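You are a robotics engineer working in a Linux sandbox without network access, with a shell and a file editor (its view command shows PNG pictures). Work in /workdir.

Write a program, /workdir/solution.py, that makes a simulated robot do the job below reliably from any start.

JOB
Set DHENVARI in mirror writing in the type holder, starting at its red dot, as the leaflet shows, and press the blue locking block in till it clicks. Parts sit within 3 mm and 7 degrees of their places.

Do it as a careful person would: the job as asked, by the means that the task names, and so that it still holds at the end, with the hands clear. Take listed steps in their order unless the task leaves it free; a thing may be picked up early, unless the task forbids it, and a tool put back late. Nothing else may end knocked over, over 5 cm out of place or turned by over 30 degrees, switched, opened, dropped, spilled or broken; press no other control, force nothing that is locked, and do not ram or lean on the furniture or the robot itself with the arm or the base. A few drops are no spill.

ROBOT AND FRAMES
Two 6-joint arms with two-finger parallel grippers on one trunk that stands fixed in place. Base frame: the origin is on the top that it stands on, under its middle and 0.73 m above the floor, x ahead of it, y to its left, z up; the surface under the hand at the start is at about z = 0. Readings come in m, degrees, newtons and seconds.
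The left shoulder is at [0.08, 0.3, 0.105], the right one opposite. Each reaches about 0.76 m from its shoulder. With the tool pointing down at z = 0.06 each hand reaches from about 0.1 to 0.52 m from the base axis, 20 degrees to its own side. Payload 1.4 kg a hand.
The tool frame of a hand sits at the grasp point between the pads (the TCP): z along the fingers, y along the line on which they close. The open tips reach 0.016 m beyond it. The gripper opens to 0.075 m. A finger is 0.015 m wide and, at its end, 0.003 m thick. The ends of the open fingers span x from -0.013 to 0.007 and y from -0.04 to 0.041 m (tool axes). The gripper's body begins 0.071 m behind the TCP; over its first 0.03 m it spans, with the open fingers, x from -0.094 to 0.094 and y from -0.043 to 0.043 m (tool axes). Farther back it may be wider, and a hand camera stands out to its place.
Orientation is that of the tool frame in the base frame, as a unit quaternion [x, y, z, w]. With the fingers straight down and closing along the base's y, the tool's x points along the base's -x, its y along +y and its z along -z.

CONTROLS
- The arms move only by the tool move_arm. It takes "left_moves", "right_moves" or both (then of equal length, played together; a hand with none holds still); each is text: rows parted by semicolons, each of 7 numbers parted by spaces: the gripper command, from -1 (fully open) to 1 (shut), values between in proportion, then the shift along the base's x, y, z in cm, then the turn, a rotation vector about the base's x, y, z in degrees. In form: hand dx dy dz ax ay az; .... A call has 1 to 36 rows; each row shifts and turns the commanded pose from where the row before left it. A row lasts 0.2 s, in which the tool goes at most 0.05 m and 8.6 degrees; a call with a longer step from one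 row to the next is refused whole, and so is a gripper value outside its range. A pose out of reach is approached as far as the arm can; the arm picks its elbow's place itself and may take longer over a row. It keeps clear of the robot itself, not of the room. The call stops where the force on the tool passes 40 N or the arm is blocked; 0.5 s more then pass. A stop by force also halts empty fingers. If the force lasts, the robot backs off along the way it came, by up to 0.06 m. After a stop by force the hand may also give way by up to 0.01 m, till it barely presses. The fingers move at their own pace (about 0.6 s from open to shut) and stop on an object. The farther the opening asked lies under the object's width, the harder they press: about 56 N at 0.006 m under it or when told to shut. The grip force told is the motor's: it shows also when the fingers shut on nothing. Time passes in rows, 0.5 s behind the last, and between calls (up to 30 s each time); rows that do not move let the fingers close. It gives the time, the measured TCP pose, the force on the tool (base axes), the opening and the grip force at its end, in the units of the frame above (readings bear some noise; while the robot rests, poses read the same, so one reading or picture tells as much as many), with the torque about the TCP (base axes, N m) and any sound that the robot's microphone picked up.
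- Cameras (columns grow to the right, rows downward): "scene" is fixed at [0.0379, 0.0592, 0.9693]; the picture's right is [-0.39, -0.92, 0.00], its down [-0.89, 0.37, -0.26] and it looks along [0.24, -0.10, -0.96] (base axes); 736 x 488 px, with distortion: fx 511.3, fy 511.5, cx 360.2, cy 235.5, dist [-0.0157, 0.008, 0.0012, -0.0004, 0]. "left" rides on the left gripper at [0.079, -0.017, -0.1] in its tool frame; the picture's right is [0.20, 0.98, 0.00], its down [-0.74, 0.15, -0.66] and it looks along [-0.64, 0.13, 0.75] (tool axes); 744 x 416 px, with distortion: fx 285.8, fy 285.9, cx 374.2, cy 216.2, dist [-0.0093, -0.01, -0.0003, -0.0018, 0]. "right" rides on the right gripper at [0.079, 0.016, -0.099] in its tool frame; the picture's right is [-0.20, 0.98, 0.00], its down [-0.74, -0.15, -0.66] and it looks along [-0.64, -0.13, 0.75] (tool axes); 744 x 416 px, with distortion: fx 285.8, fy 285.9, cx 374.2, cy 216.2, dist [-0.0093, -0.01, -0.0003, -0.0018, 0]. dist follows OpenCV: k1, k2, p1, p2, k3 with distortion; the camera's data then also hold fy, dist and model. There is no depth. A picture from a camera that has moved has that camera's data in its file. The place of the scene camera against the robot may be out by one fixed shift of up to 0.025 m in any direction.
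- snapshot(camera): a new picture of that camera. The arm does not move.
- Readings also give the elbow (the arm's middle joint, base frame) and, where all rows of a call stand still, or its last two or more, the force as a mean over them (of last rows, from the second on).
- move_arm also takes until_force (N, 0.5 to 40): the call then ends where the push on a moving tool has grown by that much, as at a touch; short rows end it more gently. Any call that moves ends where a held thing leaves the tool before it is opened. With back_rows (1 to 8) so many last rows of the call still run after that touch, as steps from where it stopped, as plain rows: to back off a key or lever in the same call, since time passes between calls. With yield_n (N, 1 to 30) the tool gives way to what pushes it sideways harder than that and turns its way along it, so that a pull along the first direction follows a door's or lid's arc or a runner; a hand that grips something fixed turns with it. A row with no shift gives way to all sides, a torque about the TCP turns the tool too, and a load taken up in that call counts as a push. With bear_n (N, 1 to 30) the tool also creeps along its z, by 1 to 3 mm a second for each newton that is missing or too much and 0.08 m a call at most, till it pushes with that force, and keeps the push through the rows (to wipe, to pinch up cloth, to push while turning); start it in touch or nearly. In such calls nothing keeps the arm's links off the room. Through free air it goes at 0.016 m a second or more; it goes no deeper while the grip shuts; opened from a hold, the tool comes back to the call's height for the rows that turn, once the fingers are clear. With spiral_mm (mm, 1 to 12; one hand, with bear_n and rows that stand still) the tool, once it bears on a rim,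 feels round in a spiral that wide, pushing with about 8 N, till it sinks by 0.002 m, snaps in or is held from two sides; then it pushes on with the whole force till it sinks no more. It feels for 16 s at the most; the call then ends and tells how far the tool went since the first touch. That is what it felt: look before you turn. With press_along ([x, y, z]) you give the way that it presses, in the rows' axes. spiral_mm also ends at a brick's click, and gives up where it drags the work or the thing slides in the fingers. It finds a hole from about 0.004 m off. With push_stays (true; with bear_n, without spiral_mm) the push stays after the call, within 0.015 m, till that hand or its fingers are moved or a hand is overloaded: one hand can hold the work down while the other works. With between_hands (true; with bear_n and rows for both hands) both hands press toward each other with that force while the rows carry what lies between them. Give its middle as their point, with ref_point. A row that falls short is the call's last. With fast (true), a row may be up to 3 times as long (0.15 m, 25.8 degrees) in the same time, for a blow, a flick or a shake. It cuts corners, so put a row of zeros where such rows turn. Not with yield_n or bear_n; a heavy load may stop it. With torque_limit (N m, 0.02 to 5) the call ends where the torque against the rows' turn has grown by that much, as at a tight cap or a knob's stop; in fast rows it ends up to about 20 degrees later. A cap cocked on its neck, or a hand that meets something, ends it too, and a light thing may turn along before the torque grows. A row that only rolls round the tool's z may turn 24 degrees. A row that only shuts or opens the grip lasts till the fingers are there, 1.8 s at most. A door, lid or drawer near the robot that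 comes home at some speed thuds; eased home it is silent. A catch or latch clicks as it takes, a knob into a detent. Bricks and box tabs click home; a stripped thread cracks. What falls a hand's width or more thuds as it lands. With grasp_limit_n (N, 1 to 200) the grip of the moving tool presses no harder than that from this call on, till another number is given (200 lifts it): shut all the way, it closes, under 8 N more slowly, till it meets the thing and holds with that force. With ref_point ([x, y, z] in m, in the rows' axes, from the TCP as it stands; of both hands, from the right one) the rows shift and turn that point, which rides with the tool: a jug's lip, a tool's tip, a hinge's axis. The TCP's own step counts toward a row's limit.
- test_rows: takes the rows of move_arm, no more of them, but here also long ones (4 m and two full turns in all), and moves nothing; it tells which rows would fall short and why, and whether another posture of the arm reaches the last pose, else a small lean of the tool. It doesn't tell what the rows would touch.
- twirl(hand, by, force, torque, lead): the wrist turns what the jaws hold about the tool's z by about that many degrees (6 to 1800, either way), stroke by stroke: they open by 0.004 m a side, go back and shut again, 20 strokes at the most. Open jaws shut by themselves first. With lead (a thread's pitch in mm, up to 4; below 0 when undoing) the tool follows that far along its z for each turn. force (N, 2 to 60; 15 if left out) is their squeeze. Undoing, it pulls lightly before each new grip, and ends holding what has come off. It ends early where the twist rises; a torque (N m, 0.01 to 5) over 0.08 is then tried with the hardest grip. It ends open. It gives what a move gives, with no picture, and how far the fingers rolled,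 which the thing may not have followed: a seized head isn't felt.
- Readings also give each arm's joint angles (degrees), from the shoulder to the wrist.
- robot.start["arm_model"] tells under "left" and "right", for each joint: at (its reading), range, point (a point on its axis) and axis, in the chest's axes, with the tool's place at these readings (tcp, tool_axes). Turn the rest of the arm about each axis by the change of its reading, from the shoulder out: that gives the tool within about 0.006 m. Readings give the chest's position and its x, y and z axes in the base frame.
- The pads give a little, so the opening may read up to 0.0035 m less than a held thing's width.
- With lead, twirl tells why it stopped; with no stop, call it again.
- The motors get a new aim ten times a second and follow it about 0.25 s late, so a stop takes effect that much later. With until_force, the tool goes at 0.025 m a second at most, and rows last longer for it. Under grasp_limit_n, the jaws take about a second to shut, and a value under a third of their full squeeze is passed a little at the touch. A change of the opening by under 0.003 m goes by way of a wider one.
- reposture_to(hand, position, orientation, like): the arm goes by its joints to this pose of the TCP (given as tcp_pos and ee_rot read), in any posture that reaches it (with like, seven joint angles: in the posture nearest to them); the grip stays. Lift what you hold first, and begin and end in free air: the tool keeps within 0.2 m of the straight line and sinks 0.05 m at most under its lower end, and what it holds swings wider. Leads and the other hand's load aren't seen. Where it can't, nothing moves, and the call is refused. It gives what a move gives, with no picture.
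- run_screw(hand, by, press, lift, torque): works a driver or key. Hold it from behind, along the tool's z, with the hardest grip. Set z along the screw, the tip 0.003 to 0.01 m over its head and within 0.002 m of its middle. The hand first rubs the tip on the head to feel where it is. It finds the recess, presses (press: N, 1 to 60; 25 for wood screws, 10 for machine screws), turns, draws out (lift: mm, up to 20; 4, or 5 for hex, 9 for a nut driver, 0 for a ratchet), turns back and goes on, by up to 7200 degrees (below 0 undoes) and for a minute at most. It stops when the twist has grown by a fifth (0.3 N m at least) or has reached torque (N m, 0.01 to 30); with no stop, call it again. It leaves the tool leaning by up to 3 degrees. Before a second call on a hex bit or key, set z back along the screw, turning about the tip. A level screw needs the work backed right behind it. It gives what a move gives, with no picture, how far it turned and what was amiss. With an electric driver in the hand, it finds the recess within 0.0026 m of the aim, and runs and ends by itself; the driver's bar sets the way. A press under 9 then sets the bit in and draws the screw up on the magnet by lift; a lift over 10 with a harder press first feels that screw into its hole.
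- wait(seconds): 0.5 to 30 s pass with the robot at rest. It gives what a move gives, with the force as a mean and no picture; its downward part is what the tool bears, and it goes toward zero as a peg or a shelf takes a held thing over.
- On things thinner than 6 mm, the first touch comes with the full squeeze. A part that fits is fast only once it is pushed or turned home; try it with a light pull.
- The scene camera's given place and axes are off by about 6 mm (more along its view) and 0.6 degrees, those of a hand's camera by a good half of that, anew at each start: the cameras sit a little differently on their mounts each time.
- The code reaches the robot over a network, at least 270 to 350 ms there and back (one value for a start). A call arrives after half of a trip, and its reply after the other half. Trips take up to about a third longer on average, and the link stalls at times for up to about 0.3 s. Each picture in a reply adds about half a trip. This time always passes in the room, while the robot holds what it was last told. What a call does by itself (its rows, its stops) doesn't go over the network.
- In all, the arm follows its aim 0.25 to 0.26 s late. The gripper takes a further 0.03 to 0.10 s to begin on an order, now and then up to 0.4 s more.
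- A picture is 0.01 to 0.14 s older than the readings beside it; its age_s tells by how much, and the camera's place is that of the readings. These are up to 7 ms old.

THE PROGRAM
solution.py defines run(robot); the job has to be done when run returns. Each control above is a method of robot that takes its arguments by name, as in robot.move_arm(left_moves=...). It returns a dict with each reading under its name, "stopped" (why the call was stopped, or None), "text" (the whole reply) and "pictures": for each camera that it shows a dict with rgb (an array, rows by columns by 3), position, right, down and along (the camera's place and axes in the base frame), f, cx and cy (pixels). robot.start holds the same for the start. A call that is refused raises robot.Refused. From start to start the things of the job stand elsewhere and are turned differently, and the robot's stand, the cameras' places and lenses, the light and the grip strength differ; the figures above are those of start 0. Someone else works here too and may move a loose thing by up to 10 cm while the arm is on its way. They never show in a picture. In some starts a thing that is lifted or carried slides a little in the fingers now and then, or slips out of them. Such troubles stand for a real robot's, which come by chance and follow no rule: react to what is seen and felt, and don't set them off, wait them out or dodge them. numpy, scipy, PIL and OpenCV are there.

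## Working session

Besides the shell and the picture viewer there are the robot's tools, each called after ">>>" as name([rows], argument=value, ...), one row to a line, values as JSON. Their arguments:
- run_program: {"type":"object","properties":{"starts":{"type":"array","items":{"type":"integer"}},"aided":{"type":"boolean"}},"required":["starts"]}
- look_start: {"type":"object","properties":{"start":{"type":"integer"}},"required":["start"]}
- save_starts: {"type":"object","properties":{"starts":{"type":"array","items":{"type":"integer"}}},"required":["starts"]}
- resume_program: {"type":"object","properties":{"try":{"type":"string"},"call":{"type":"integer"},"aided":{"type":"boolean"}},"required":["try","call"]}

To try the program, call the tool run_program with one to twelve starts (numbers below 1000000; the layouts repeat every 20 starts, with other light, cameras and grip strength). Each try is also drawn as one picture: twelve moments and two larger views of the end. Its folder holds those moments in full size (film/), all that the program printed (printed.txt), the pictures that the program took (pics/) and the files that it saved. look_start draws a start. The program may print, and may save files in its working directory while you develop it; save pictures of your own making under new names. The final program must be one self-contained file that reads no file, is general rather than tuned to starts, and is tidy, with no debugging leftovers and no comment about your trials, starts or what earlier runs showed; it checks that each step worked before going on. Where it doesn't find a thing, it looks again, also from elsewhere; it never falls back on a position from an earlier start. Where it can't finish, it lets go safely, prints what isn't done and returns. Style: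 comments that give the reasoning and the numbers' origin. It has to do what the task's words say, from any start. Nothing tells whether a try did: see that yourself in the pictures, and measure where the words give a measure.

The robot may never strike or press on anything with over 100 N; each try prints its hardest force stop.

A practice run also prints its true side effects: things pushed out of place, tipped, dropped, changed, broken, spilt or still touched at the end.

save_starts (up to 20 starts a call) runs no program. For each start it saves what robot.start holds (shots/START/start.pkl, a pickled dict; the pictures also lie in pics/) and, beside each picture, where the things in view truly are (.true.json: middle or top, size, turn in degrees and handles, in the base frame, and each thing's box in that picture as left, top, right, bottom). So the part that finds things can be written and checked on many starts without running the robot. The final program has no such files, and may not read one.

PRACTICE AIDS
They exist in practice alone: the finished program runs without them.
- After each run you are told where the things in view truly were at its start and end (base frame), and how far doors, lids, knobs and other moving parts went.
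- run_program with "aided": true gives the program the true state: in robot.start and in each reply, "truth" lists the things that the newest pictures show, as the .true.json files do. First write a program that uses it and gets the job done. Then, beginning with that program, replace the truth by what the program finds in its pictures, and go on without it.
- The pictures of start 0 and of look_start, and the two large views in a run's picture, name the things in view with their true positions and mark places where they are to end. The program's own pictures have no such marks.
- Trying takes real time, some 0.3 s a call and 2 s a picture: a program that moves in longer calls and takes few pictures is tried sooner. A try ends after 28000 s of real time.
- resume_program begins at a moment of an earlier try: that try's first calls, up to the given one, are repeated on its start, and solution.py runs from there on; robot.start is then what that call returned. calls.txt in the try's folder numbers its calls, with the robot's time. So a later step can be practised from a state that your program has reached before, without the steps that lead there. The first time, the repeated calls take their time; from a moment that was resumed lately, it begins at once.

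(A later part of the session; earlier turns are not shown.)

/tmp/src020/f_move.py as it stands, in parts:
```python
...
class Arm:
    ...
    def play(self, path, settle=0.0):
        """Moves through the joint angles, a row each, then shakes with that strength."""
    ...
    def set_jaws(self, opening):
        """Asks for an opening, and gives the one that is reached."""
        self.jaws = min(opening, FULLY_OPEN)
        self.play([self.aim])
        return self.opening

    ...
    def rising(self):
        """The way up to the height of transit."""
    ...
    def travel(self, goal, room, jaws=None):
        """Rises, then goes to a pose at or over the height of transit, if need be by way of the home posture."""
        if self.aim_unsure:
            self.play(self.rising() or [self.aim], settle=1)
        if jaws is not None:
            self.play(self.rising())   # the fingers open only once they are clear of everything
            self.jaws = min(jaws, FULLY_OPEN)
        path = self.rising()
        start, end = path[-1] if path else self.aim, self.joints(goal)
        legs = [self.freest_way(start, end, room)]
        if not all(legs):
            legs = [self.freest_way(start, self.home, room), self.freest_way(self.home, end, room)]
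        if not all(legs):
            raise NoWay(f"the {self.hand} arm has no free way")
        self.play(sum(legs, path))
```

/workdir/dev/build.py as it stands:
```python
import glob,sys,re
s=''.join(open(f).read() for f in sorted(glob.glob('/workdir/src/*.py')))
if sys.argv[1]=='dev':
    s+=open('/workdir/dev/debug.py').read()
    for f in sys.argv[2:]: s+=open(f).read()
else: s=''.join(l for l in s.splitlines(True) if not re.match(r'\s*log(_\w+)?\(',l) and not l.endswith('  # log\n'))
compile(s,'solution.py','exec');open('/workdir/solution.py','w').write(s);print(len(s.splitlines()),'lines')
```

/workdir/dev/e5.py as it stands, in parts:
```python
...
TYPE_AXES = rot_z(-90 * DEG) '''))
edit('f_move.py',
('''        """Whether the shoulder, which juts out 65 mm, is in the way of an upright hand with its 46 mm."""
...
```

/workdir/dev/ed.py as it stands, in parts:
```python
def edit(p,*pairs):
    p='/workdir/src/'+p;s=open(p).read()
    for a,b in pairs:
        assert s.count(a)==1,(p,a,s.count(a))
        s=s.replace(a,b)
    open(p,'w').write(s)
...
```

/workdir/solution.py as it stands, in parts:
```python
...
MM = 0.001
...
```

```bash
cd /workdir; n=$(grep -n "would meet" runs/020_start1065/log.txt | grep SETBACK | head -1 | cut -d: -f1); sed -n "$((n-8)),$((n+12))p" runs/020_start1065/log.txt | cut -c1-230; echo; for s in 1078 1082; do grep -n -B7 -A3 "no free way" runs/020_start$s/log.txt | cut -c1-200; done
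```

```text
276| true E(-0 -29 36|-90 t0) N(-0 -15 36|90 t0) V(-0 0 36|-90 t0) A(-0 15 36|-90 t0) R(-63 101 19|1 t90) I(-79 -26 24|54 t0)
276| PLAN R left 1 41. 0.034 0.02 1 (array([-65.,  50.,  12.]), 30, -42)
277| play left 13 t 627.2 tcp [-65.  100.5  89.3] off [ 2.4  1.4 -0.4  0.5  1.2  1.2] F [0.3, -1.8, 1.3] op 0.0443 
278| locate left 0.77 [0.  1.  0.7 0.4 0.1 0.1]
278| seen D(-0.1 -57.1 36.0|-91 up|0.95 0.42) H(-0.0 -42.4 36.0|-89 up|0.97 0.32) E(-0.0 -28.6 36.0|-91 up|0.93 0.34) N(0.0 -14.4 36.0|-91 up|0.98 0.23) V(0.0 0.4 36.0|-90 up|0.97 0.21) A(-0.1 15.4 36.0|-90 up|0.98 0.49) R(-63.6 1
278| true D(-0 -57 36|-90 t0) H(-0 -43 36|90 t0) E(-0 -29 36|-90 t0) N(-0 -15 36|90 t0) V(-0 0 36|-90 t0) A(-0 15 36|-90 t0) R(-63 101 19|1 t90) I(-79 -26 24|54 t0)
279| EXTRA {'left hand out of reach, approached as far as the arm can': "row 3 (row 3: the arm would meet the robot's body; short by 0.02 m and 0.0 degrees)"}
279| play left 11 t 630. tcp [-65.4  99.5  71.7] off [ 2.4  0.4 21.6  0.4  1.1  0.4] F [1.4, 0.7, 2.0] op 0.0333 
279| SETBACK R the left arm was stopped: row 3 (row 3: the arm would meet the robot's body; short by 0.02 m and 0.0 degrees) 
279| PLAN R left 1 -41. 0.034 0.02 1 (array([-65.,  50.,  12.]), 210, 42)
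280| play left 12 t 639.4 tcp [-64.7  99.3  87.1] off [ 0.7 -0.2 -1.7  0.3 -0.4  0. ] F [0.7, 1.5, -1.1] op 0.0333 
281| play left 44 t 648.9 tcp [ -9.6 149.4  96.3] off [-3.1  2.   1.2  0.6  1.8  0.4] F [2.6, -1.8, 2.6] op 0.0447 
282| play left 44 t 651.4 tcp [-68.9  97.4  81.9] off [ 0.8 -0.6  1.9  0.6  0.9  0.7] F [1.9, 1.3, 1.3] op 0.0447 
283| locate left 0.68 [ 1.5  0.8 -0.6  0.1 -0.1 -0.1]
283| seen A(-0.8 15.5 36.0|-89 up|0.93 0.50) R(-61.9 102.0 19.0|44 [-0.9 -0.5 -0. ]|0.96 0.72)
283| true D(-0 -57 36|-90 t0) H(-0 -43 36|90 t0) E(-0 -29 36|-90 t0) N(-0 -15 36|90 t0) V(-0 0 36|-90 t0) A(-0 15 36|-90 t0) R(-63 101 19|1 t90) I(-79 -26 24|54 t0) S(-15 -150 24|-96 t0)
284| play left 11 t 655.9 tcp [-69.4 101.   48.8] off [-1.4  2.5  0.3  1.3  1.2  0.9] F [-0.7, 0.7, -1.4] op 0.0333 
285| play left 12 t 659.1 tcp [-68.   98.   30.5] off [-0.  -0.5  2.   0.4  0.   0.4] F [0.3, 0.5, 0.5] op 0.0333 
286| locate left 0.66 [ 1.4 -0.2 -0.6  0.2  0.  -0.3]
286| seen R(-61.9 101.1 19.0|44 [-0.9 -0.5 -0. ]|0.96 0.63)
286| true D(-0 -57 36|-90 t0) H(-0 -43 36|90 t0) E(-0 -29 36|-90 t0) N(-0 -15 36|90 t0) V(-0 0 36|-90 t0) A(-0 15 36|-90 t0) R(-63 101 19|1 t90) I(-79 -26 24|54 t0) S(-15 -150 24|-96 t0)

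1416-706| play left 9 t 1760.4 tcp [-127.3 -293.7   17.9] off [ 0.2 -2.2  3.9 -0.6 -0.2  0. ] F [-0.5, -1.4, -0.3] op 0.0341 
1417-707| locate left None None
1418-707| seen O(65.9 -192.4 24.0|-90 up|0.00 0.48) block(-124.8 -297.5 9.0|13 [-0.5  0.8  0. ]|0.00 0.64)
1419-707| true D(-0 -57 36|-90 t0) H(-0 -43 36|90 t0) E(-0 -29 36|-90 t0) b(-127 -298 9|-60 t90) S(-15 -150 24|-96 t0) O(65 -195 24|-90 t0)
1420-707| grasp miss [-0.7  1.6 -0.7]
1421-708| play left 1 t 1762.2 tcp [-127.2 -293.9   17.7] off [ 0.3 -2.4  3.7 -0.7 -0.2 -0.2] F [0.8, -2.6, -0.6] op 0.0192 
1422-708| gripped block 0.02 0.0202 [20.2]
1423:708| SETBACK block the left arm has no free way 
1424-709| play left 17 t 1768.5 tcp [-123.5 -295.3   86.3] off [-1.1  0.1  2.9 -0.2 -0.1  0.7] F [-4.0, 8.2, -3.9] op 0.0192 
1425-710| locate left 0.84 [-1.4 -0.3  0.8 -0.3  0.  -0.4]
1426-710| held block 0.00 0.77 [0.  0.  0.6] 0.
1239-636| true D(-0 -58 36|-90 t0) H(-0 -43 36|90 t0) E(-0 -29 36|-90 t0) N(-0 -15 36|90 t0) V(-0 -1 36|-90 t0) A(1 14 36|-90 t0) R(-0 29 36|-90 t0) I(-0 40 36|90 t0) b(-65 -1 23|0 t180) S(-15 -150 24
1240-637| play left 8 t 1441.5 tcp [ 26.8 -13.9  83.1] off [-1.2 -2.6  1.1 -0.5 -0.7  0.2] F [-6.5, 3.3, -2.7] op 0.0749 
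1241-638| locate left 0.69 [-1.9 -0.9  0.1  0.1 -0.1 -0. ]
1242-638| seen S(-14.9 -149.8 24.0|84 up|0.97 0.62) D(-0.2 -57.5 36.0|-88 up|0.90 0.42) H(0.0 -42.5 36.0|-89 up|0.98 0.35) E(-0.2 -28.6 36.0|-90 up|0.98 0.33) N(-0.4 -14.8 36.0|-91 up|0.99 0.29) V(-0.
1243-638| true D(-0 -58 36|-90 t0) H(-0 -43 36|90 t0) E(-0 -29 36|-90 t0) N(-0 -15 36|90 t0) V(-0 -1 36|-90 t0) A(1 14 36|-90 t0) R(-0 29 36|-90 t0) I(-0 40 36|90 t0) b(-65 -1 23|0 t180) S(-15 -150 24
1244-638| CHECK ['D', 'H', 'E', 'N', 'V', 'A', 'R', 'I'] []
1245-638| PLAN block left 1 41. 0.034 0.02 1 (array([ -65., -100.,   12.]), 300, -42)
1246:638| SETBACK block the left arm has no free way 
1247-638| PLAN block left 1 41. 0.034 0.02 1 (array([ -65., -100.,   12.]), 300, -42)
1248:638| SETBACK block the left arm has no free way 
1249-638| PLAN block right 1 41. 0.034 0.02 1 (array([ -65., -100.,   12.]), 120, -42)
1250-639| play left 12 t 1475.3 tcp [-12.8 367.1 110.7] off [ 5.4  2.4 -0.5  0.5  0.  -0.5] F [2.3, 1.5, 0.6] op 0.0439 
1251-640| play right 23 t 1480.9 tcp [-66.1  -1.5  93.7] off [ 2.9 -1.6  4.   0.6  0.6 -0.4] F [0.6, -6.1, -1.2] op 0.0444 
```

```bash
cd /workdir; export OMP_NUM_THREADS=1 OPENBLAS_NUM_THREADS=1; python dev/build.py final; cp solution.py /tmp/final_b.py; awk 'length>120{print FILENAME": "FNR": "length}' solution.py; grep -n -E "\blog\b|log_(once|parts|picture)|_tb|open\(|pickle|truth" solution.py; python -m pyflakes solution.py 2>&1 | head; diff /tmp/final_a.py solution.py
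```

```text
2059 lines
158:        return np.log(self.rgb.astype(np.float32) + offset)
759:        self.light = np.log(cv2.GaussianBlur(view.rgb.astype(np.float32).mean(-1), (0, 0), 0.6) + 40)
python3.13: No module named pyflakes
428a429,431
>     def true_foot(self):
>         return self.true_base().apply(self.points[0])
> 
937a941
> SHOULDER_SWEEP = 63 * MM                  # how far a shoulder juts out from its arm's first axis
1003,1005c1007
<         # The scene camera's mast and the arms' own feet.
<         boxes += [(robot_frame * Pose(place), (half, half, 0.3))
<                   for place, half in (((0.015, 0, 0), 0.052), ((0.05, 0.3, 0), 0.065), ((0.05, -0.3, 0), 0.065))]
---
>         boxes += [(robot_frame * Pose((0.015, 0, 0)), (0.052, 0.052, 0.3))]   # the scene camera's mast
1007a1010
>         self.feet = robot_frame.apply([(0.06, 0.3, 0), (0.06, -0.3, 0)])      # the arms' first axes
1012,1013c1015,1016
<     def distances(self, points):
<         """Each point's distance from the nearest box (negative inside one)."""
---
>     def distances(self, points, feet=True):
>         """Each point's distance from the nearest box or from the arms' shoulders (negative inside)."""
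1015c1018,1020
<         return (norm(np.maximum(beyond, 0)) + np.minimum(beyond.max(-1), 0)).min(0)
---
>         boxes = (norm(np.maximum(beyond, 0)) + np.minimum(beyond.max(-1), 0)).min(0)
>         shoulders = norm((points - self.feet[:, None])[..., :2]).min(0) - SHOULDER_SWEEP
>         return np.minimum(boxes, shoulders) if feet else boxes
1017c1022
<     def clearance(self, tool, jaws):
---
>     def clearance(self, tool, jaws, feet=True):
1019c1024
<         return (self.distances(tool.apply(GRIPPER_POINTS + jaws * GRIPPER_SIDES)) - GRIPPER_ROOM).min()
---
>         return (self.distances(tool.apply(GRIPPER_POINTS + jaws * GRIPPER_SIDES), feet) - GRIPPER_ROOM).min()
1185,1186c1190
<     tilts = (0, -14, 14, -27, 27, -38)
<     for arm, step, tilt, aside, depth in itertools.product(arms, range(36), tilts, (0, -4, 4), depths):
---
>     for arm, step, tilt in itertools.product(arms, range(36), (0, -14, 14, -27, 27, -38, 35)):
1188,1192c1192,1198
<         tool = Pose(part.pose.p - R @ PAD + np.cross(R[:, 1], UP) * aside * MM, R)
<         tool.p[2] = max(points[:, 2].max() - depth * MM, points[:, 2].min() + 2.5 * MM) - lowest_fingertip(R)
<         grasp = Grasp(arm, part, tool, tilt * DEG)
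<         skew = np.arccos(min(abs(grasp.held.pose.R[1, grasp.axis]), 1)) / DEG
<         if min(arm.margin(tool), arm.margin(hovering(tool, grasp.held))) > 4 * DEG:
---
>         ways = []
>         for aside, depth in itertools.product((0, -4, 4), depths):
>             tool = Pose(part.pose.p - R @ PAD + np.cross(R[:, 1], UP) * aside * MM, R)
>             tool.p[2] = max(points[:, 2].max() - depth * MM, points[:, 2].min() + 2.5 * MM) - lowest_fingertip(R)
>             grasp = Grasp(arm, part, tool, tilt * DEG)
>             if arm.margin(tool) < 4 * DEG or arm.margin(arm.overhead(tool, grasp.held)) < 4 * DEG:
>                 continue
1194,1198c1200,1206
<             free = min(room.clearance(tool, grasp.jaws) / MM, 2)
<             if free > -2:
<                 cost = skew / 25 + abs(aside) / 5 + abs(tilt) / 100 + depths[depth] + failed.count(grasp.style()) - free
<                 options.append((cost, grasp))
<     for _, grasp in sorted(options, key=lambda option: option[0])[:10]:
---
>             free = min(room.clearance(tool, grasp.jaws, feet=not arm.at_foot(tool)) / MM, 2)
>             skew = np.arccos(min(abs(grasp.held.pose.R[1, grasp.axis]), 1)) / DEG
>             cost = skew / 25 + abs(aside) / 5 + abs(tilt) / 100 + depths[depth] + failed.count(grasp.style()) - free
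>             ways += [(cost, grasp)] if free > -2 else []
>         options += sorted(ways, key=lambda way: way[0])[:1]
>     grasps = [grasp for _, grasp in sorted(options, key=lambda option: option[0])]
>     for grasp in itertools.islice((grasp for grasp in grasps if grasp.arm.clears_foot(grasp.tool, grasp.jaws)), 10):
1277a1286,1295
>     def rows(self, path):
>         """The robot's rows for these joint angles, and whether they are too long for plain ones."""
>         poses = [self.model.read_pose(q) for q in [self.aim] + path]
>         steps = np.array([after.minus(before) for before, after in zip(poses, poses[1:])])
>         rows = np.c_[np.full(len(steps), 1 - 2 * self.jaws / FULLY_OPEN), steps[:, :3] * 100, steps[:, 3:] / DEG]
>         text = ";".join(" ".join(f"{value:.4f}" for value in row) for row in rows)
>         # A plain row may be 0.05 m and 8.6 degrees long.
>         fast = bool(norm(steps[:, :3]).max() > 0.048 or norm(steps[:, 3:]).max() > 8.4 * DEG)
>         return {self.hand + "_moves": text}, fast
> 
1283,1289c1301,1302
<         for first in range(0, len(path), 36):
<             poses = [self.model.read_pose(q) for q in [self.aim] + path[first:first + 36]]
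<             steps = np.array([after.minus(before) for before, after in zip(poses, poses[1:])])
<             # A call takes 36 rows, and a plain row 0.05 m and 8.6 degrees.
<             fast = bool(norm(steps[:, :3]).max() > 0.048 or norm(steps[:, 3:]).max() > 8.4 * DEG)
<             rows = np.c_[np.full(len(steps), 1 - 2 * self.jaws / FULLY_OPEN), steps[:, :3] * 100, steps[:, 3:] / DEG]
<             text = ";".join(" ".join(f"{value:.4f}" for value in row) for row in rows)
---
>         for first in range(0, len(path), 36):   # as many rows as a call takes
>             rows, fast = self.rows(path[first:first + 36])
1291c1304
<                 reply = self.robot.move_arm(**{self.hand + "_moves": text}, fast=fast)
---
>                 reply = self.robot.move_arm(**rows, fast=fast)
1317a1331,1353
>     def at_foot(self, tool):
>         """Whether the shoulder is in the way of an upright hand, which needs 50 to 60 mm at its narrow side."""
>         return norm((tool.p - self.model.true_foot())[:2]) < SHOULDER_SWEEP + 60 * MM
> 
>     def overhead(self, tool, held=None):
>         """The pose at the height of transit from which the hand comes down to this one."""
>         if self.at_foot(tool):   # the wrist swings the fingers in under the shoulder
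>             tool = self.model.true_pose(self.model.true_solve(tool) - 20 * DEG * np.eye(6)[3])
>         return hovering(tool, held)
> 
>     def clears_foot(self, tool, jaws):
>         """Whether the hand can come down to this pose; at the foot only the robot knows its own shape well enough."""
>         if not self.at_foot(tool):
>             return True
>         if not 0 <= self.jaws - jaws < 4 * MM:   # the test takes the fingers as they stand
>             self.set_jaws(jaws + 2 * MM)
>         way = list(np.linspace(self.aim, self.joints(self.overhead(tool)), 9)[1:])
>         aims = [self.joints(tool.shifted(height * UP)) + shake for height in (20 * MM, 0) for shake in SHAKE[:2]]
>         # The robot goes by its motors, so the joints' true angles are tried as well.
>         reply = self.robot.test_rows(**self.rows(way + aims + [self.model.bent(q) for q in aims])[0])
>         short = re.findall(r"\d+", reply["text"].split("(")[0])
>         return all(int(row) < len(way) for row in short)
> 
1321,1322c1357
<         over = hovering(here, self.held)
<         rise = over.p[2] - here.p[2]
---
>         rise = hovering(here, self.held).p[2] - here.p[2]
1324a1360,1362
>         over = self.overhead(here, self.held)
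>         if self.at_foot(here):   # the fingers swing out only once they are over the part
>             return self.line((here.shifted(min(rise, 20 * MM) * UP), 2), (over, 4), (over, 1))
1337d1374
<         foot = self.model.true_base().apply(self.model.points[0])
1341c1378
<             toward = (foot - pose.p) * (1, 1, 0)
---
>             toward = (self.model.true_foot() - pose.p) * (1, 1, 0)
1388c1425
< CELLS = np.array([(x, y, 0) for x in np.arange(-0.17, 0.16, 0.02) for y in np.arange(-0.40, 0.41, 0.02)])
---
> CELLS = np.array([(x, y, 0) for x in np.arange(-0.21, 0.16, 0.02) for y in np.arange(-0.44, 0.45, 0.02)])
1750c1787,1791
<         self.go(arm, hovering(grasp.tool), grasp.jaws + 10 * MM)
---
>         at_foot = arm.at_foot(grasp.tool)
>         self.go(arm, arm.overhead(grasp.tool), grasp.jaws + (0 if at_foot else 10 * MM))
>         if at_foot:   # the camera sees the part only once the fingers have swung in over it
>             depth = part.corners()[:, 2].max() - grasp.tool.p[2] - lowest_fingertip(grasp.tool.R)
>             arm.move((grasp.tool.shifted(max(depth + 6 * MM, 20 * MM) * UP), 4))
1752c1793
<         if self.room(part).clearance(tool, grasp.jaws) < -2 * MM:
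---
>         if self.room(part).clearance(tool, grasp.jaws, feet=False) < -2 * MM:
1755c1796
<         arm.move((hovering(tool), 1), (tool.shifted(20 * MM * UP), 2), settle=1)
---
>         arm.move(*([] if at_foot else [(hovering(tool), 1)]), (tool.shifted(20 * MM * UP), 2), settle=1)
```

```bash
cd /workdir/dev; python - <<'E'
from ed import *
edit('f_move.py',
('''            self.set_jaws(jaws + 2 * MM)
''','''            self.play(self.rising())
            self.set_jaws(jaws + 2 * MM)
'''))
E
cd ..; python dev/build.py final; cp solution.py /tmp/final_b.py; cp -r src /tmp/src021; awk 'length>120' solution.py
```

```text
2060 lines
```

>>> run_program(starts=[80,81,82,83,84,85,86,87,88,89,90,91])

```text
start 80: the program ran to its end; ended at 715 s after 302 calls; force stops 0; side effects: none; picture: runs/021_start80/film.png
truly, at the start (base frame, m): letter d slug middle [0.362, 0.147, 0.024], turned 37.0 degrees; letter h slug middle [0.418, 0.313, 0.024], turned 100.0 degrees; letter e slug middle [0.194, 0.063, 0.01], turned 145.0 degrees; letter n slug middle [0.349, -0.223, 0.024], turned -136.0 degrees; letter v slug middle [0.227, 0.14, 0.024], turned -51.0 degrees; letter a slug middle [0.425, 0.227, 0.024], turned -21.0 degrees; letter r slug middle [0.384, -0.281, 0.024], turned -158.0 degrees; letter i slug middle [0.199, -0.129, 0.012], turned -27.0 degrees; locking block middle [0.329, -0.153, 0.023], turned 34.0 degrees; letter o slug middle [0.368, -0.19, 0.024], turned -90.0 degrees; letter s slug middle [0.288, -0.145, 0.024], turned -96.0 degrees; blue t-shirt middle [0.605, -0.392, 0.044]; orange polishing cloth middle [0.566, 0.451, 0.021]; type kit board middle [0.343, 0.005, 0.018], turned -90.0 degrees; type holder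 middle [0.348, 0.005, 0.023], turned -90.0 degrees; leaflet middle [0.609, -0.046, 0.133], turned -84.0 degrees
truly, at the end (base frame, m): letter d slug middle [0.303, -0.052, 0.036], turned -90.0 degrees; letter h slug middle [0.303, -0.038, 0.036], turned -90.0 degrees; letter e slug middle [0.303, -0.024, 0.036], turned -90.0 degrees; letter n slug middle [0.303, -0.01, 0.036], turned -90.0 degrees; letter v slug middle [0.303, 0.005, 0.036], turned -90.0 degrees; letter a slug middle [0.303, 0.02, 0.036], turned -90.0 degrees; letter r slug middle [0.303, 0.035, 0.036], turned -90.0 degrees; letter i slug middle [0.303, 0.045, 0.036], turned -90.0 degrees; locking block middle [0.303, 0.06, 0.035], turned 90.0 degrees; orange polishing cloth middle [0.566, 0.451, 0.021]; letter o slug middle [0.368, -0.19, 0.024], turned -90.0 degrees; letter s slug middle [0.288, -0.145, 0.024], turned -96.0 degrees; blue t-shirt middle [0.605, -0.392, 0.044]
E: it does not show where it was
DHENVARI is set, and the block has clicked in.

start 81: the program ran to its end; ended at 900 s after 379 calls; force stops 0; side effects: none; picture: runs/021_start81/film.png
truly, at the start (base frame, m): letter d slug middle [0.258, 0.256, 0.024], turned -44.0 degrees; letter h slug middle [0.369, 0.345, 0.024], turned 40.0 degrees; letter e slug middle [0.222, 0.18, 0.024], turned -105.0 degrees; letter n slug middle [0.186, 0.093, 0.01], turned 94.0 degrees; letter v slug middle [0.445, -0.236, 0.024], turned 169.0 degrees; letter a slug middle [0.428, 0.207, 0.024], turned -15.0 degrees; letter r slug middle [0.403, -0.241, 0.024], turned 34.0 degrees; letter i slug middle [0.302, 0.299, 0.024], turned -70.0 degrees; locking block middle [0.242, -0.226, 0.023], turned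 140.0 degrees; letter o slug middle [0.368, -0.19, 0.024], turned -90.0 degrees; letter s slug middle [0.288, -0.145, 0.024], turned -96.0 degrees; blue t-shirt middle [0.605, -0.392, 0.044]; orange polishing cloth middle [0.566, 0.451, 0.021]; type kit board middle [0.343, 0.005, 0.018], turned -90.0 degrees; type holder middle [0.348, 0.005, 0.023], turned -90.0 degrees; leaflet middle [0.62, 0.051, 0.133], turned -88.0 degrees
truly, at the end (base frame, m): letter d slug middle [0.303, -0.052, 0.036], turned -90.0 degrees; letter h slug middle [0.303, -0.038, 0.036], turned -90.0 degrees; letter e slug middle [0.303, -0.024, 0.036], turned -90.0 degrees; letter n slug middle [0.303, -0.01, 0.036], turned -90.0 degrees; letter v slug middle [0.303, 0.005, 0.036], turned -90.0 degrees; letter a slug middle [0.303, 0.02, 0.036], turned -90.0 degrees; letter r slug middle [0.303, 0.035, 0.036], turned -90.0 degrees; letter i slug middle [0.303, 0.045, 0.036], turned -90.0 degrees; locking block middle [0.303, 0.06, 0.035], turned -90.0 degrees; letter o slug middle [0.368, -0.19, 0.024], turned -90.0 degrees; orange polishing cloth middle [0.566, 0.451, 0.021]; letter s slug middle [0.288, -0.145, 0.024], turned -96.0 degrees; blue t-shirt middle [0.605, -0.392, 0.044]
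H: the left arm was stopped: stopped in row 9 (left hand): the held thing left the tool; the commanded pose is now the measured one
E: it does not show where it was
R: the left arm was stopped: stopped in row 10 (left hand): the held thing left the tool; the commanded pose is now the measured one
DHENVARI is set, and the block has clicked in.

start 82: the program ran to its end; ended at 745 s after 321 calls; force stops 0; side effects: none; picture: runs/021_start82/film.png
truly, at the start (base frame, m): letter d slug middle [0.187, 0.341, 0.007], turned -15.0 degrees; letter h slug middle [0.379, 0.422, 0.024], turned -56.0 degrees; letter e slug middle [0.226, 0.201, 0.024], turned 92.0 degrees; letter n slug middle [0.258, -0.082, 0.024], turned 97.0 degrees; letter v slug middle [0.411, -0.169, 0.024], turned -7.0 degrees; letter a slug middle [0.244, 0.289, 0.024], turned 177.0 degrees; letter r slug middle [0.19, -0.173, 0.012], turned -12.0 degrees; letter i slug middle [0.224, -0.004, 0.024], turned -59.0 degrees; locking block middle [0.439, -0.033, 0.023], turned -86.0 degrees; type kit board middle [0.343, 0.105, 0.018], turned -90.0 degrees; blue t-shirt middle [0.605, -0.292, 0.044]; type holder middle [0.348, 0.105, 0.023], turned -90.0 degrees; letter o slug middle [0.368, -0.09, 0.024], turned -90.0 degrees; leaflet middle [0.622, 0.18, 0.133], turned -89.0 degrees; letter s slug middle [0.288, -0.045, 0.024], turned -96.0 degrees; orange polishing cloth middle [0.566, 0.551, 0.021]
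truly, at the end (base frame, m): letter d slug middle [0.303, 0.047, 0.036], turned -90.0 degrees; letter h slug middle [0.303, 0.062, 0.036], turned 90.0 degrees; letter e slug middle [0.303, 0.076, 0.036], turned -90.0 degrees; letter n slug middle [0.303, 0.09, 0.036], turned 90.0 degrees; letter v slug middle [0.303, 0.105, 0.036], turned -90.0 degrees; letter a slug middle [0.303, 0.12, 0.036], turned -90.0 degrees; letter r slug middle [0.304, 0.134, 0.036], turned -90.0 degrees; letter i slug middle [0.303, 0.145, 0.036], turned 90.0 degrees; locking block middle [0.303, 0.16, 0.035], turned -89.0 degrees; orange polishing cloth middle [0.566, 0.551, 0.021]; type holder middle [0.348, 0.105, 0.023], turned -90.0 degrees; type kit board middle [0.343, 0.105, 0.018], turned -90.0 degrees; blue t-shirt middle [0.605, -0.292, 0.044]; letter o slug middle [0.368, -0.09, 0.024], turned -90.0 degrees; letter s slug middle [0.288, -0.045, 0.024], turned -96.0 degrees; leaflet middle [0.622, 0.18, 0.133], turned -89.0 degrees
DHENVARI is set, and the block has clicked in.

start 83: the program ran to its end; ended at 687 s after 301 calls; force stops 0; side effects: none; picture: runs/021_start83/film.png
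truly, at the start (base frame, m): letter d slug middle [0.2, 0.144, 0.012], turned -49.0 degrees; letter h slug middle [0.424, 0.299, 0.024], turned 156.0 degrees; letter e slug middle [0.428, 0.254, 0.024], turned -108.0 degrees; letter n slug middle [0.192, 0.199, 0.012], turned 11.0 degrees; letter v slug middle [0.251, -0.065, 0.024], turned -102.0 degrees; letter a slug middle [0.399, 0.43, 0.024], turned -35.0 degrees; letter r slug middle [0.257, -0.229, 0.024], turned 67.0 degrees; letter i slug middle [0.408, -0.053, 0.024], turned -178.0 degrees; locking block middle [0.181, -0.091, 0.01], turned -81.0 degrees; type kit board middle [0.343, 0.105, 0.018], turned -90.0 degrees; blue t-shirt middle [0.605, -0.292, 0.044]; type holder middle [0.348, 0.105, 0.023], turned -90.0 degrees; letter o slug middle [0.368, -0.09, 0.024], turned -90.0 degrees; letter s slug middle [0.288, -0.045, 0.024], turned -96.0 degrees; leaflet middle [0.609, 0.082, 0.133], turned -91.0 degrees; orange polishing cloth middle [0.566, 0.551, 0.021]
truly, at the end (base frame, m): letter d slug middle [0.303, 0.047, 0.036], turned -90.0 degrees; letter h slug middle [0.303, 0.062, 0.036], turned 90.0 degrees; letter e slug middle [0.303, 0.076, 0.036], turned -90.0 degrees; letter n slug middle [0.303, 0.09, 0.036], turned -90.0 degrees; letter v slug middle [0.303, 0.105, 0.036], turned -90.0 degrees; letter a slug middle [0.303, 0.12, 0.036], turned -90.0 degrees; letter r slug middle [0.303, 0.135, 0.036], turned -90.0 degrees; letter i slug middle [0.304, 0.145, 0.036], turned 90.0 degrees; locking block middle [0.303, 0.16, 0.035], turned 90.0 degrees; orange polishing cloth middle [0.566, 0.551, 0.021]; type holder middle [0.348, 0.105, 0.023], turned -90.0 degrees; blue t-shirt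 middle [0.605, -0.292, 0.044]; type kit board middle [0.343, 0.105, 0.018], turned -90.0 degrees; letter o slug middle [0.368, -0.09, 0.024], turned -90.0 degrees; letter s slug middle [0.288, -0.045, 0.024], turned -96.0 degrees
E: it does not show where it was
DHENVARI is set, and the block has clicked in.

start 84: the program ran to its end; ended at 642 s after 290 calls; force stops 0; side effects: none; picture: runs/021_start84/film.png
truly, at the start (base frame, m): letter e slug middle [0.458, -0.031, 0.024], turned -176.0 degrees; letter n slug middle [0.332, 0.28, 0.024], turned -20.0 degrees; letter v slug middle [0.26, -0.248, 0.024], turned 75.0 degrees; letter a slug middle [0.378, 0.324, 0.024], turned -46.0 degrees; letter r slug middle [0.419, -0.19, 0.024], turned 164.0 degrees; letter i slug middle [0.227, 0.052, 0.024], turned -70.0 degrees; locking block middle [0.417, -0.081, 0.023], turned -138.0 degrees; blue t-shirt middle [0.605, -0.292, 0.044]; type kit board middle [0.343, 0.105, 0.018], turned -90.0 degrees; letter o slug middle [0.368, -0.09, 0.024], turned -90.0 degrees; type holder middle [0.348, 0.105, 0.023], turned -90.0 degrees; letter s slug middle [0.288, -0.045, 0.024], turned -96.0 degrees; orange polishing cloth middle [0.566, 0.551, 0.021]; leaflet middle [0.6, 0.04, 0.133], turned -88.0 degrees
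truly, at the end (base frame, m): letter d slug middle [0.303, 0.048, 0.036], turned -90.0 degrees; letter h slug middle [0.303, 0.062, 0.036], turned 90.0 degrees; letter e slug middle [0.303, 0.076, 0.036], turned -90.0 degrees; letter n slug middle [0.303, 0.09, 0.036], turned -90.0 degrees; letter v slug middle [0.303, 0.105, 0.036], turned -90.0 degrees; letter a slug middle [0.303, 0.12, 0.036], turned -90.0 degrees; letter r slug middle [0.303, 0.135, 0.036], turned -90.0 degrees; letter i slug middle [0.303, 0.145, 0.036], turned -90.0 degrees; locking block middle [0.303, 0.16, 0.035], turned -91.0 degrees; type holder middle [0.348, 0.105, 0.023], turned -90.0 degrees; type kit board middle [0.343, 0.105, 0.018], turned -90.0 degrees; blue t-shirt middle [0.605, -0.292, 0.044]; letter o slug middle [0.368, -0.09, 0.024], turned -90.0 degrees; letter s slug middle [0.288, -0.045, 0.024], turned -96.0 degrees
DHENVARI is set, and the block has clicked in.

start 85: the program ran to its end; ended at 621 s after 279 calls; force stops 0; side effects: none; picture: runs/021_start85/film.png
truly, at the start (base frame, m): letter d slug middle [0.248, 0.432, 0.024], turned 27.0 degrees; letter h slug middle [0.254, 0.38, 0.024], turned -56.0 degrees; letter e slug middle [0.408, 0.333, 0.024], turned 27.0 degrees; letter n slug middle [0.441, 0.27, 0.024], turned -99.0 degrees; letter v slug middle [0.289, -0.13, 0.024], turned 12.0 degrees; letter a slug middle [0.326, 0.434, 0.024], turned 16.0 degrees; letter r slug middle [0.391, -0.004, 0.024], turned -46.0 degrees; letter i slug middle [0.224, 0.129, 0.024], turned 54.0 degrees; locking block middle [0.293, -0.199, 0.023], turned -139.0 degrees; blue t-shirt middle [0.605, -0.242, 0.044]; letter o slug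 middle [0.368, -0.04, 0.024], turned -90.0 degrees; letter s slug middle [0.288, 0.005, 0.024], turned -96.0 degrees; type holder middle [0.348, 0.155, 0.023], turned -90.0 degrees; orange polishing cloth middle [0.566, 0.601, 0.021]; type kit board middle [0.343, 0.155, 0.018], turned -90.0 degrees
truly, at the end (base frame, m): letter d slug middle [0.303, 0.097, 0.036], turned -90.0 degrees; letter h slug middle [0.304, 0.112, 0.036], turned 90.0 degrees; letter e slug middle [0.303, 0.126, 0.036], turned -90.0 degrees; letter n slug middle [0.303, 0.14, 0.036], turned 90.0 degrees; letter v slug middle [0.303, 0.155, 0.036], turned -90.0 degrees; letter a slug middle [0.303, 0.17, 0.036], turned -90.0 degrees; letter r slug middle [0.303, 0.184, 0.036], turned -90.0 degrees; letter i slug middle [0.303, 0.195, 0.036], turned 90.0 degrees; locking block middle [0.303, 0.21, 0.035], turned 90.0 degrees; orange polishing cloth middle [0.566, 0.601, 0.021]; type holder middle [0.348, 0.154, 0.023], turned -90.0 degrees; type kit board middle [0.343, 0.155, 0.018], turned -90.0 degrees; leaflet middle [0.597, 0.224, 0.133], turned -88.0 degrees; blue t-shirt middle [0.605, -0.242, 0.044]; letter o slug middle [0.368, -0.04, 0.024], turned -90.0 degrees
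H: it does not show where it was
DHENVARI is set, and the block has clicked in.

start 86: the program ran to its end; ended at 920 s after 370 calls; force stops 0; side effects: none; picture: runs/021_start86/film.png
truly, at the start (base frame, m): letter d slug middle [0.217, 0.294, 0.024], turned 34.0 degrees; letter h slug middle [0.181, 0.103, 0.01], turned 66.0 degrees; letter e slug middle [0.382, 0.318, 0.024], turned -88.0 degrees; letter n slug middle [0.42, -0.145, 0.024], turned 39.0 degrees; letter v slug middle [0.19, 0.006, 0.012], turned 37.0 degrees; letter a slug middle [0.27, 0.22, 0.024], turned 24.0 degrees; letter r slug middle [0.255, -0.276, 0.024], turned -25.0 degrees; letter i slug middle [0.179, -0.059, 0.004], turned -21.0 degrees; locking block middle [0.415, -0.318, 0.023], turned -1.0 degrees; letter o slug middle [0.368, -0.19, 0.024], turned -90.0 degrees; letter s slug middle [0.288, -0.145, 0.024], turned -96.0 degrees; blue t-shirt middle [0.605, -0.392, 0.044]; orange polishing cloth middle [0.566, 0.451, 0.021]; type kit board middle [0.343, 0.005, 0.018], turned -90.0 degrees; type holder middle [0.348, 0.005, 0.023], turned -90.0 degrees; leaflet middle [0.622, 0.03, 0.133], turned -86.0 degrees
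truly, at the end (base frame, m): letter d slug middle [0.303, -0.052, 0.036], turned -90.0 degrees; letter h slug middle [0.303, -0.038, 0.036], turned -90.0 degrees; letter e slug middle [0.303, -0.024, 0.036], turned -90.0 degrees; letter n slug middle [0.303, -0.01, 0.036], turned 90.0 degrees; letter v slug middle [0.303, 0.005, 0.036], turned -90.0 degrees; letter a slug middle [0.303, 0.02, 0.036], turned -90.0 degrees; letter r slug middle [0.303, 0.035, 0.036], turned -90.0 degrees; letter i slug middle [0.303, 0.045, 0.036], turned -90.0 degrees; locking block middle [0.303, 0.06, 0.035], turned 90.0 degrees; letter o slug middle [0.368, -0.19, 0.024], turned -90.0 degrees; orange polishing cloth middle [0.566, 0.451, 0.021]; blue t-shirt middle [0.605, -0.392, 0.044]; letter s slug middle [0.288, -0.145, 0.024], turned -96.0 degrees
H: it does not show where it was
DHENVARI is set, and the block has clicked in.

start 87: the program ran to its end; ended at 631 s after 293 calls; force stops 0; side effects: none; picture: runs/021_start87/film.png
truly, at the start (base frame, m): letter d slug middle [0.239, 0.027, 0.024], turned -103.0 degrees; letter h slug middle [0.273, 0.397, 0.024], turned -126.0 degrees; letter e slug middle [0.197, 0.153, 0.012], turned -155.0 degrees; letter n slug middle [0.418, -0.216, 0.024], turned -133.0 degrees; letter v slug middle [0.191, 0.061, 0.012], turned 3.0 degrees; letter a slug middle [0.45, 0.371, 0.024], turned 2.0 degrees; letter r slug middle [0.302, -0.22, 0.024], turned 51.0 degrees; letter i slug middle [0.405, 0.311, 0.024], turned -167.0 degrees; locking block middle [0.272, -0.086, 0.023], turned -117.0 degrees; type kit board middle [0.343, 0.105, 0.018], turned -90.0 degrees; blue t-shirt middle [0.605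, -0.292, 0.044]; type holder middle [0.348, 0.105, 0.023], turned -90.0 degrees; letter o slug middle [0.368, -0.09, 0.024], turned -90.0 degrees; letter s slug middle [0.288, -0.045, 0.024], turned -96.0 degrees; orange polishing cloth middle [0.566, 0.551, 0.021]; leaflet middle [0.604, 0.033, 0.133], turned -89.0 degrees
truly, at the end (base frame, m): letter d slug middle [0.303, 0.048, 0.036], turned -90.0 degrees; letter h slug middle [0.303, 0.062, 0.036], turned 90.0 degrees; letter e slug middle [0.303, 0.076, 0.036], turned -90.0 degrees; letter n slug middle [0.303, 0.09, 0.036], turned -90.0 degrees; letter v slug middle [0.303, 0.105, 0.036], turned -90.0 degrees; letter a slug middle [0.303, 0.12, 0.036], turned -90.0 degrees; letter r slug middle [0.303, 0.135, 0.036], turned -90.0 degrees; letter i slug middle [0.303, 0.145, 0.036], turned 90.0 degrees; locking block middle [0.303, 0.16, 0.035], turned -90.0 degrees; orange polishing cloth middle [0.566, 0.551, 0.021]; type holder middle [0.348, 0.105, 0.023], turned -90.0 degrees; type kit board middle [0.343, 0.105, 0.018], turned -90.0 degrees; blue t-shirt middle [0.605, -0.292, 0.044]; letter o slug middle [0.368, -0.09, 0.024], turned -90.0 degrees; letter s slug middle [0.288, -0.045, 0.024], turned -96.0 degrees
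D: it does not show where it was
DHENVARI is set, and the block has clicked in.

start 88: the program ran to its end; ended at 625 s after 281 calls; force stops 0; side effects: none; picture: runs/021_start88/film.png
truly, at the start (base frame, m): letter d slug middle [0.344, 0.372, 0.024], turned -73.0 degrees; letter h slug middle [0.218, 0.274, 0.024], turned -170.0 degrees; letter e slug middle [0.224, 0.01, 0.024], turned -6.0 degrees; letter n slug middle [0.352, -0.116, 0.024], turned -45.0 degrees; letter v slug middle [0.397, -0.183, 0.024], turned -72.0 degrees; letter a slug middle [0.336, 0.476, 0.024], turned 4.0 degrees; letter r slug middle [0.397, -0.148, 0.024], turned -121.0 degrees; locking block middle [0.297, -0.159, 0.023], turned 165.0 degrees; type kit board middle [0.343, 0.155, 0.018], turned -90.0 degrees; type holder middle [0.348, 0.155, 0.023], turned -90.0 degrees; leaflet middle [0.602, 0.231, 0.133], turned -91.0 degrees; blue t-shirt middle [0.605, -0.242, 0.044]; letter o slug middle [0.368, -0.04, 0.024], turned -90.0 degrees; letter s slug middle [0.288, 0.005, 0.024], turned -96.0 degrees; orange polishing cloth middle [0.566, 0.601, 0.021]
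truly, at the end (base frame, m): letter d slug middle [0.303, 0.097, 0.036], turned -90.0 degrees; letter h slug middle [0.303, 0.112, 0.036], turned -90.0 degrees; letter e slug middle [0.303, 0.126, 0.036], turned -90.0 degrees; letter n slug middle [0.303, 0.14, 0.036], turned 90.0 degrees; letter v slug middle [0.303, 0.155, 0.036], turned -90.0 degrees; letter a slug middle [0.303, 0.17, 0.036], turned -90.0 degrees; letter r slug middle [0.303, 0.185, 0.036], turned -90.0 degrees; letter i slug middle [0.303, 0.195, 0.036], turned 90.0 degrees; locking block middle [0.303, 0.21, 0.035], turned 91.0 degrees; type holder middle [0.348, 0.155, 0.023], turned -90.0 degrees; type kit board middle [0.343, 0.155, 0.018], turned -90.0 degrees; orange polishing cloth middle [0.566, 0.601, 0.021]; leaflet middle [0.602, 0.231, 0.133], turned -91.0 degrees; blue t-shirt middle [0.605, -0.242, 0.044]
DHENVARI is set, and the block has clicked in.

start 89: the program ran to its end; ended at 614 s after 277 calls; force stops 0; side effects: none; picture: runs/021_start89/film.png
truly, at the start (base frame, m): letter d slug middle [0.421, 0.174, 0.024], turned -37.0 degrees; letter h slug middle [0.358, 0.202, 0.024], turned -156.0 degrees; letter e slug middle [0.375, 0.296, 0.024], turned 24.0 degrees; letter n slug middle [0.22, 0.109, 0.024], turned -76.0 degrees; letter v slug middle [0.442, -0.133, 0.024], turned -34.0 degrees; letter a slug middle [0.199, 0.198, 0.012], turned 28.0 degrees; letter r slug middle [0.265, -0.323, 0.024], turned -148.0 degrees; letter i slug middle [0.235, 0.078, 0.024], turned -111.0 degrees; locking block middle [0.403, -0.187, 0.023], turned 178.0 degrees; letter o slug middle [0.368, -0.19, 0.024], turned -90.0 degrees; blue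 t-shirt middle [0.605, -0.392, 0.044]; orange polishing cloth middle [0.566, 0.451, 0.021]; type kit board middle [0.343, 0.005, 0.018], turned -90.0 degrees; type holder middle [0.348, 0.005, 0.023], turned -90.0 degrees; leaflet middle [0.605, 0.026, 0.133], turned -85.0 degrees
truly, at the end (base frame, m): letter d slug middle [0.303, -0.052, 0.036], turned -90.0 degrees; letter h slug middle [0.303, -0.038, 0.036], turned 90.0 degrees; letter e slug middle [0.303, -0.024, 0.036], turned -90.0 degrees; letter n slug middle [0.303, -0.01, 0.036], turned -90.0 degrees; letter v slug middle [0.303, 0.005, 0.036], turned -90.0 degrees; letter a slug middle [0.303, 0.02, 0.036], turned -90.0 degrees; letter r slug middle [0.303, 0.035, 0.036], turned -90.0 degrees; letter i slug middle [0.303, 0.045, 0.036], turned -90.0 degrees; locking block middle [0.303, 0.06, 0.035], turned -90.0 degrees; letter o slug middle [0.368, -0.19, 0.024], turned -90.0 degrees; orange polishing cloth middle [0.566, 0.451, 0.021]; letter s slug middle [0.288, -0.145, 0.024], turned -96.0 degrees; blue t-shirt middle [0.605, -0.392, 0.044]
DHENVARI is set, and the block has clicked in.

start 90: the program ran to its end; ended at 1008 s after 421 calls; force stops 0; side effects: none; picture: runs/021_start90/film.png
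truly, at the start (base frame, m): letter d slug middle [0.226, 0.249, 0.024], turned -50.0 degrees; letter h slug middle [0.222, 0.168, 0.024], turned -53.0 degrees; letter e slug middle [0.357, -0.149, 0.024], turned 17.0 degrees; letter n slug middle [0.351, 0.179, 0.024], turned -64.0 degrees; letter v slug middle [0.322, -0.132, 0.024], turned -153.0 degrees; letter a slug middle [0.222, 0.213, 0.024], turned -158.0 degrees; letter r slug middle [0.185, -0.201, 0.007], turned -79.0 degrees; letter i slug middle [0.387, 0.319, 0.024], turned -158.0 degrees; locking block middle [0.34, -0.271, 0.023], turned 141.0 degrees; letter o slug middle [0.368, -0.19, 0.024], turned -90.0 degrees; letter s slug middle [0.288, -0.145, 0.024], turned -96.0 degrees; blue t-shirt middle [0.605, -0.392, 0.044]; orange polishing cloth middle [0.566, 0.451, 0.021]; leaflet middle [0.613, 0.091, 0.133], turned -93.0 degrees; type kit board middle [0.343, 0.005, 0.018], turned -90.0 degrees; type holder middle [0.348, 0.005, 0.023], turned -90.0 degrees
truly, at the end (base frame, m): letter d slug middle [0.303, -0.052, 0.036], turned -90.0 degrees; letter h slug middle [0.303, -0.038, 0.036], turned -90.0 degrees; letter e slug middle [0.303, -0.024, 0.036], turned -90.0 degrees; letter n slug middle [0.303, -0.01, 0.036], turned -90.0 degrees; letter v slug middle [0.303, 0.005, 0.036], turned -90.0 degrees; letter a slug middle [0.303, 0.02, 0.036], turned -90.0 degrees; letter r slug middle [0.303, 0.035, 0.036], turned -90.0 degrees; letter i slug middle [0.303, 0.045, 0.036], turned 90.0 degrees; locking block middle [0.303, 0.06, 0.035], turned -90.0 degrees; orange polishing cloth middle [0.566, 0.451, 0.021]; letter o slug middle [0.368, -0.19, 0.024], turned -90.0 degrees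; letter s slug middle [0.288, -0.145, 0.024], turned -96.0 degrees; blue t-shirt middle [0.605, -0.392, 0.044]
H: the left arm was stopped: stopped in row 15 (left hand): the held thing left the tool; the commanded pose is now the measured one
DHENVARI is set, and the block has clicked in.

start 91: the program ran to its end; ended at 599 s after 270 calls; force stops 0; side effects: none; picture: runs/021_start91/film.png
truly, at the start (base frame, m): letter d slug middle [0.236, -0.016, 0.024], turned -5.0 degrees; letter h slug middle [0.441, 0.293, 0.024], turned 2.0 degrees; letter e slug middle [0.22, 0.158, 0.024], turned -174.0 degrees; letter n slug middle [0.4, -0.254, 0.024], turned 160.0 degrees; letter v slug middle [0.224, -0.151, 0.024], turned -150.0 degrees; letter a slug middle [0.316, 0.313, 0.024], turned -152.0 degrees; letter r slug middle [0.443, -0.162, 0.024], turned 161.0 degrees; letter i slug middle [0.189, 0.096, 0.012], turned -95.0 degrees; locking block middle [0.243, -0.25, 0.023], turned -66.0 degrees; letter o slug middle [0.368, -0.19, 0.024], turned -90.0 degrees; letter s slug middle [0.288, -0.145, 0.024], turned -96.0 degrees; blue t-shirt middle [0.605, -0.392, 0.044]; orange polishing cloth middle [0.566, 0.451, 0.021]; leaflet middle [0.614, 0.09, 0.133], turned -85.0 degrees; type kit board middle [0.343, 0.005, 0.018], turned -90.0 degrees; type holder middle [0.348, 0.005, 0.023], turned -90.0 degrees
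truly, at the end (base frame, m): letter d slug middle [0.303, -0.052, 0.036], turned -90.0 degrees; letter h slug middle [0.303, -0.038, 0.036], turned -90.0 degrees; letter e slug middle [0.303, -0.024, 0.036], turned -90.0 degrees; letter n slug middle [0.303, -0.01, 0.036], turned -90.0 degrees; letter v slug middle [0.303, 0.005, 0.036], turned -90.0 degrees; letter a slug middle [0.303, 0.02, 0.036], turned -90.0 degrees; letter r slug middle [0.303, 0.035, 0.036], turned -90.0 degrees; letter i slug middle [0.303, 0.045, 0.036], turned -90.0 degrees; locking block middle [0.303, 0.06, 0.035], turned 91.0 degrees; orange polishing cloth middle [0.566, 0.451, 0.021]; letter o slug middle [0.368, -0.19, 0.024], turned -90.0 degrees; letter s slug middle [0.288, -0.145, 0.024], turned -96.0 degrees; blue t-shirt middle [0.605, -0.392, 0.044]
DHENVARI is set, and the block has clicked in.
```

```bash
cd /workdir; cmp solution.py /tmp/final_b.py && echo "solution.py = final_b"; ls runs/021_start81; ls runs/021_start81/film; for d in runs/021_*; do echo "$d: $(tr '\n' '|' < $d/printed.txt | cut -c1-260)"; done
```

```text
solution.py = final_b
calls.txt
film
film.png
pics
printed.txt
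solution.py
00_0s.png
01_39s.png
02_65s.png
03_108s.png
04_142s.png
05_203s.png
06_259s.png
07_389s.png
08_484s.png
09_674s.png
10_793s.png
11_900s.png
runs/021_start80: E: it does not show where it was|DHENVARI is set, and the block has clicked in.|
runs/021_start81: H: the left arm was stopped: stopped in row 9 (left hand): the held thing left the tool; the commanded pose is now the measured one|E: it does not show where it was|R: the left arm was stopped: stopped in row 10 (left hand): the held thing left the tool; the c
runs/021_start82: DHENVARI is set, and the block has clicked in.|
runs/021_start83: E: it does not show where it was|DHENVARI is set, and the block has clicked in.|
runs/021_start84: DHENVARI is set, and the block has clicked in.|
runs/021_start85: H: it does not show where it was|DHENVARI is set, and the block has clicked in.|
runs/021_start86: H: it does not show where it was|DHENVARI is set, and the block has clicked in.|
runs/021_start87: D: it does not show where it was|DHENVARI is set, and the block has clicked in.|
runs/021_start88: DHENVARI is set, and the block has clicked in.|
runs/021_start89: DHENVARI is set, and the block has clicked in.|
runs/021_start90: H: the left arm was stopped: stopped in row 15 (left hand): the held thing left the tool; the commanded pose is now the measured one|DHENVARI is set, and the block has clicked in.|
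runs/021_start91: DHENVARI is set, and the block has clicked in.|
```

View /workdir/runs/021_start81/film.png

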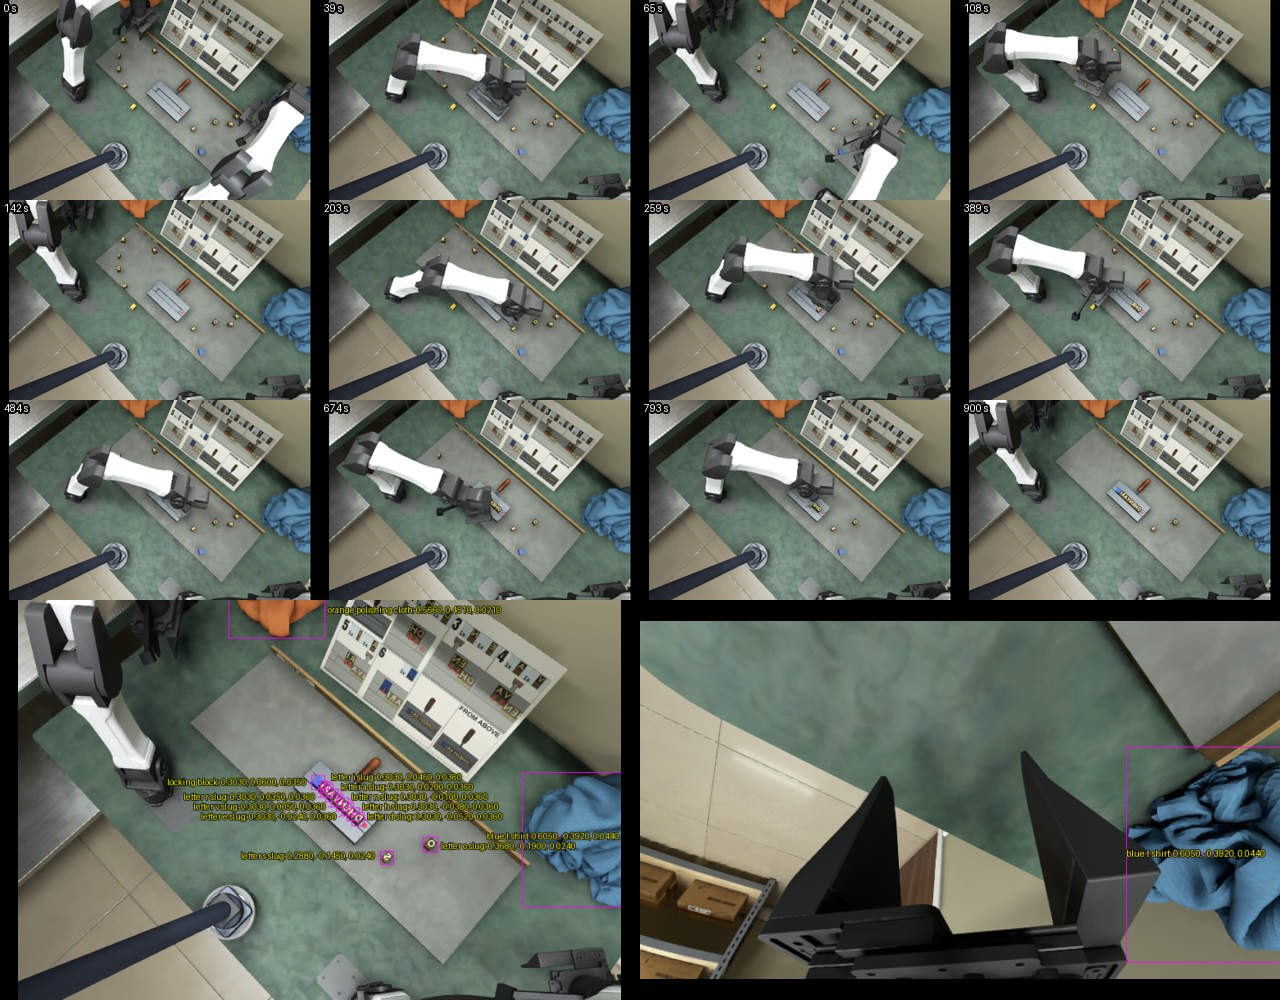

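```bash
cd /workdir; ls runs/021_start81/pics/*.png | tail -4; python - <<'E'
import glob,cv2,numpy as np
ims=[cv2.imread(sorted(glob.glob(f'/workdir/runs/021_start{s}/pics/*.png'))[-1]) for s in (81,84,86,90)]
cv2.imwrite('/workdir/v/end021.png',np.vstack([np.hstack(ims[:2]),np.hstack(ims[2:])]))
E
```

```text
runs/021_start81/pics/413_right.png
runs/021_start81/pics/415_right.png
runs/021_start81/pics/427_right.png
runs/021_start81/pics/429_right.png
```

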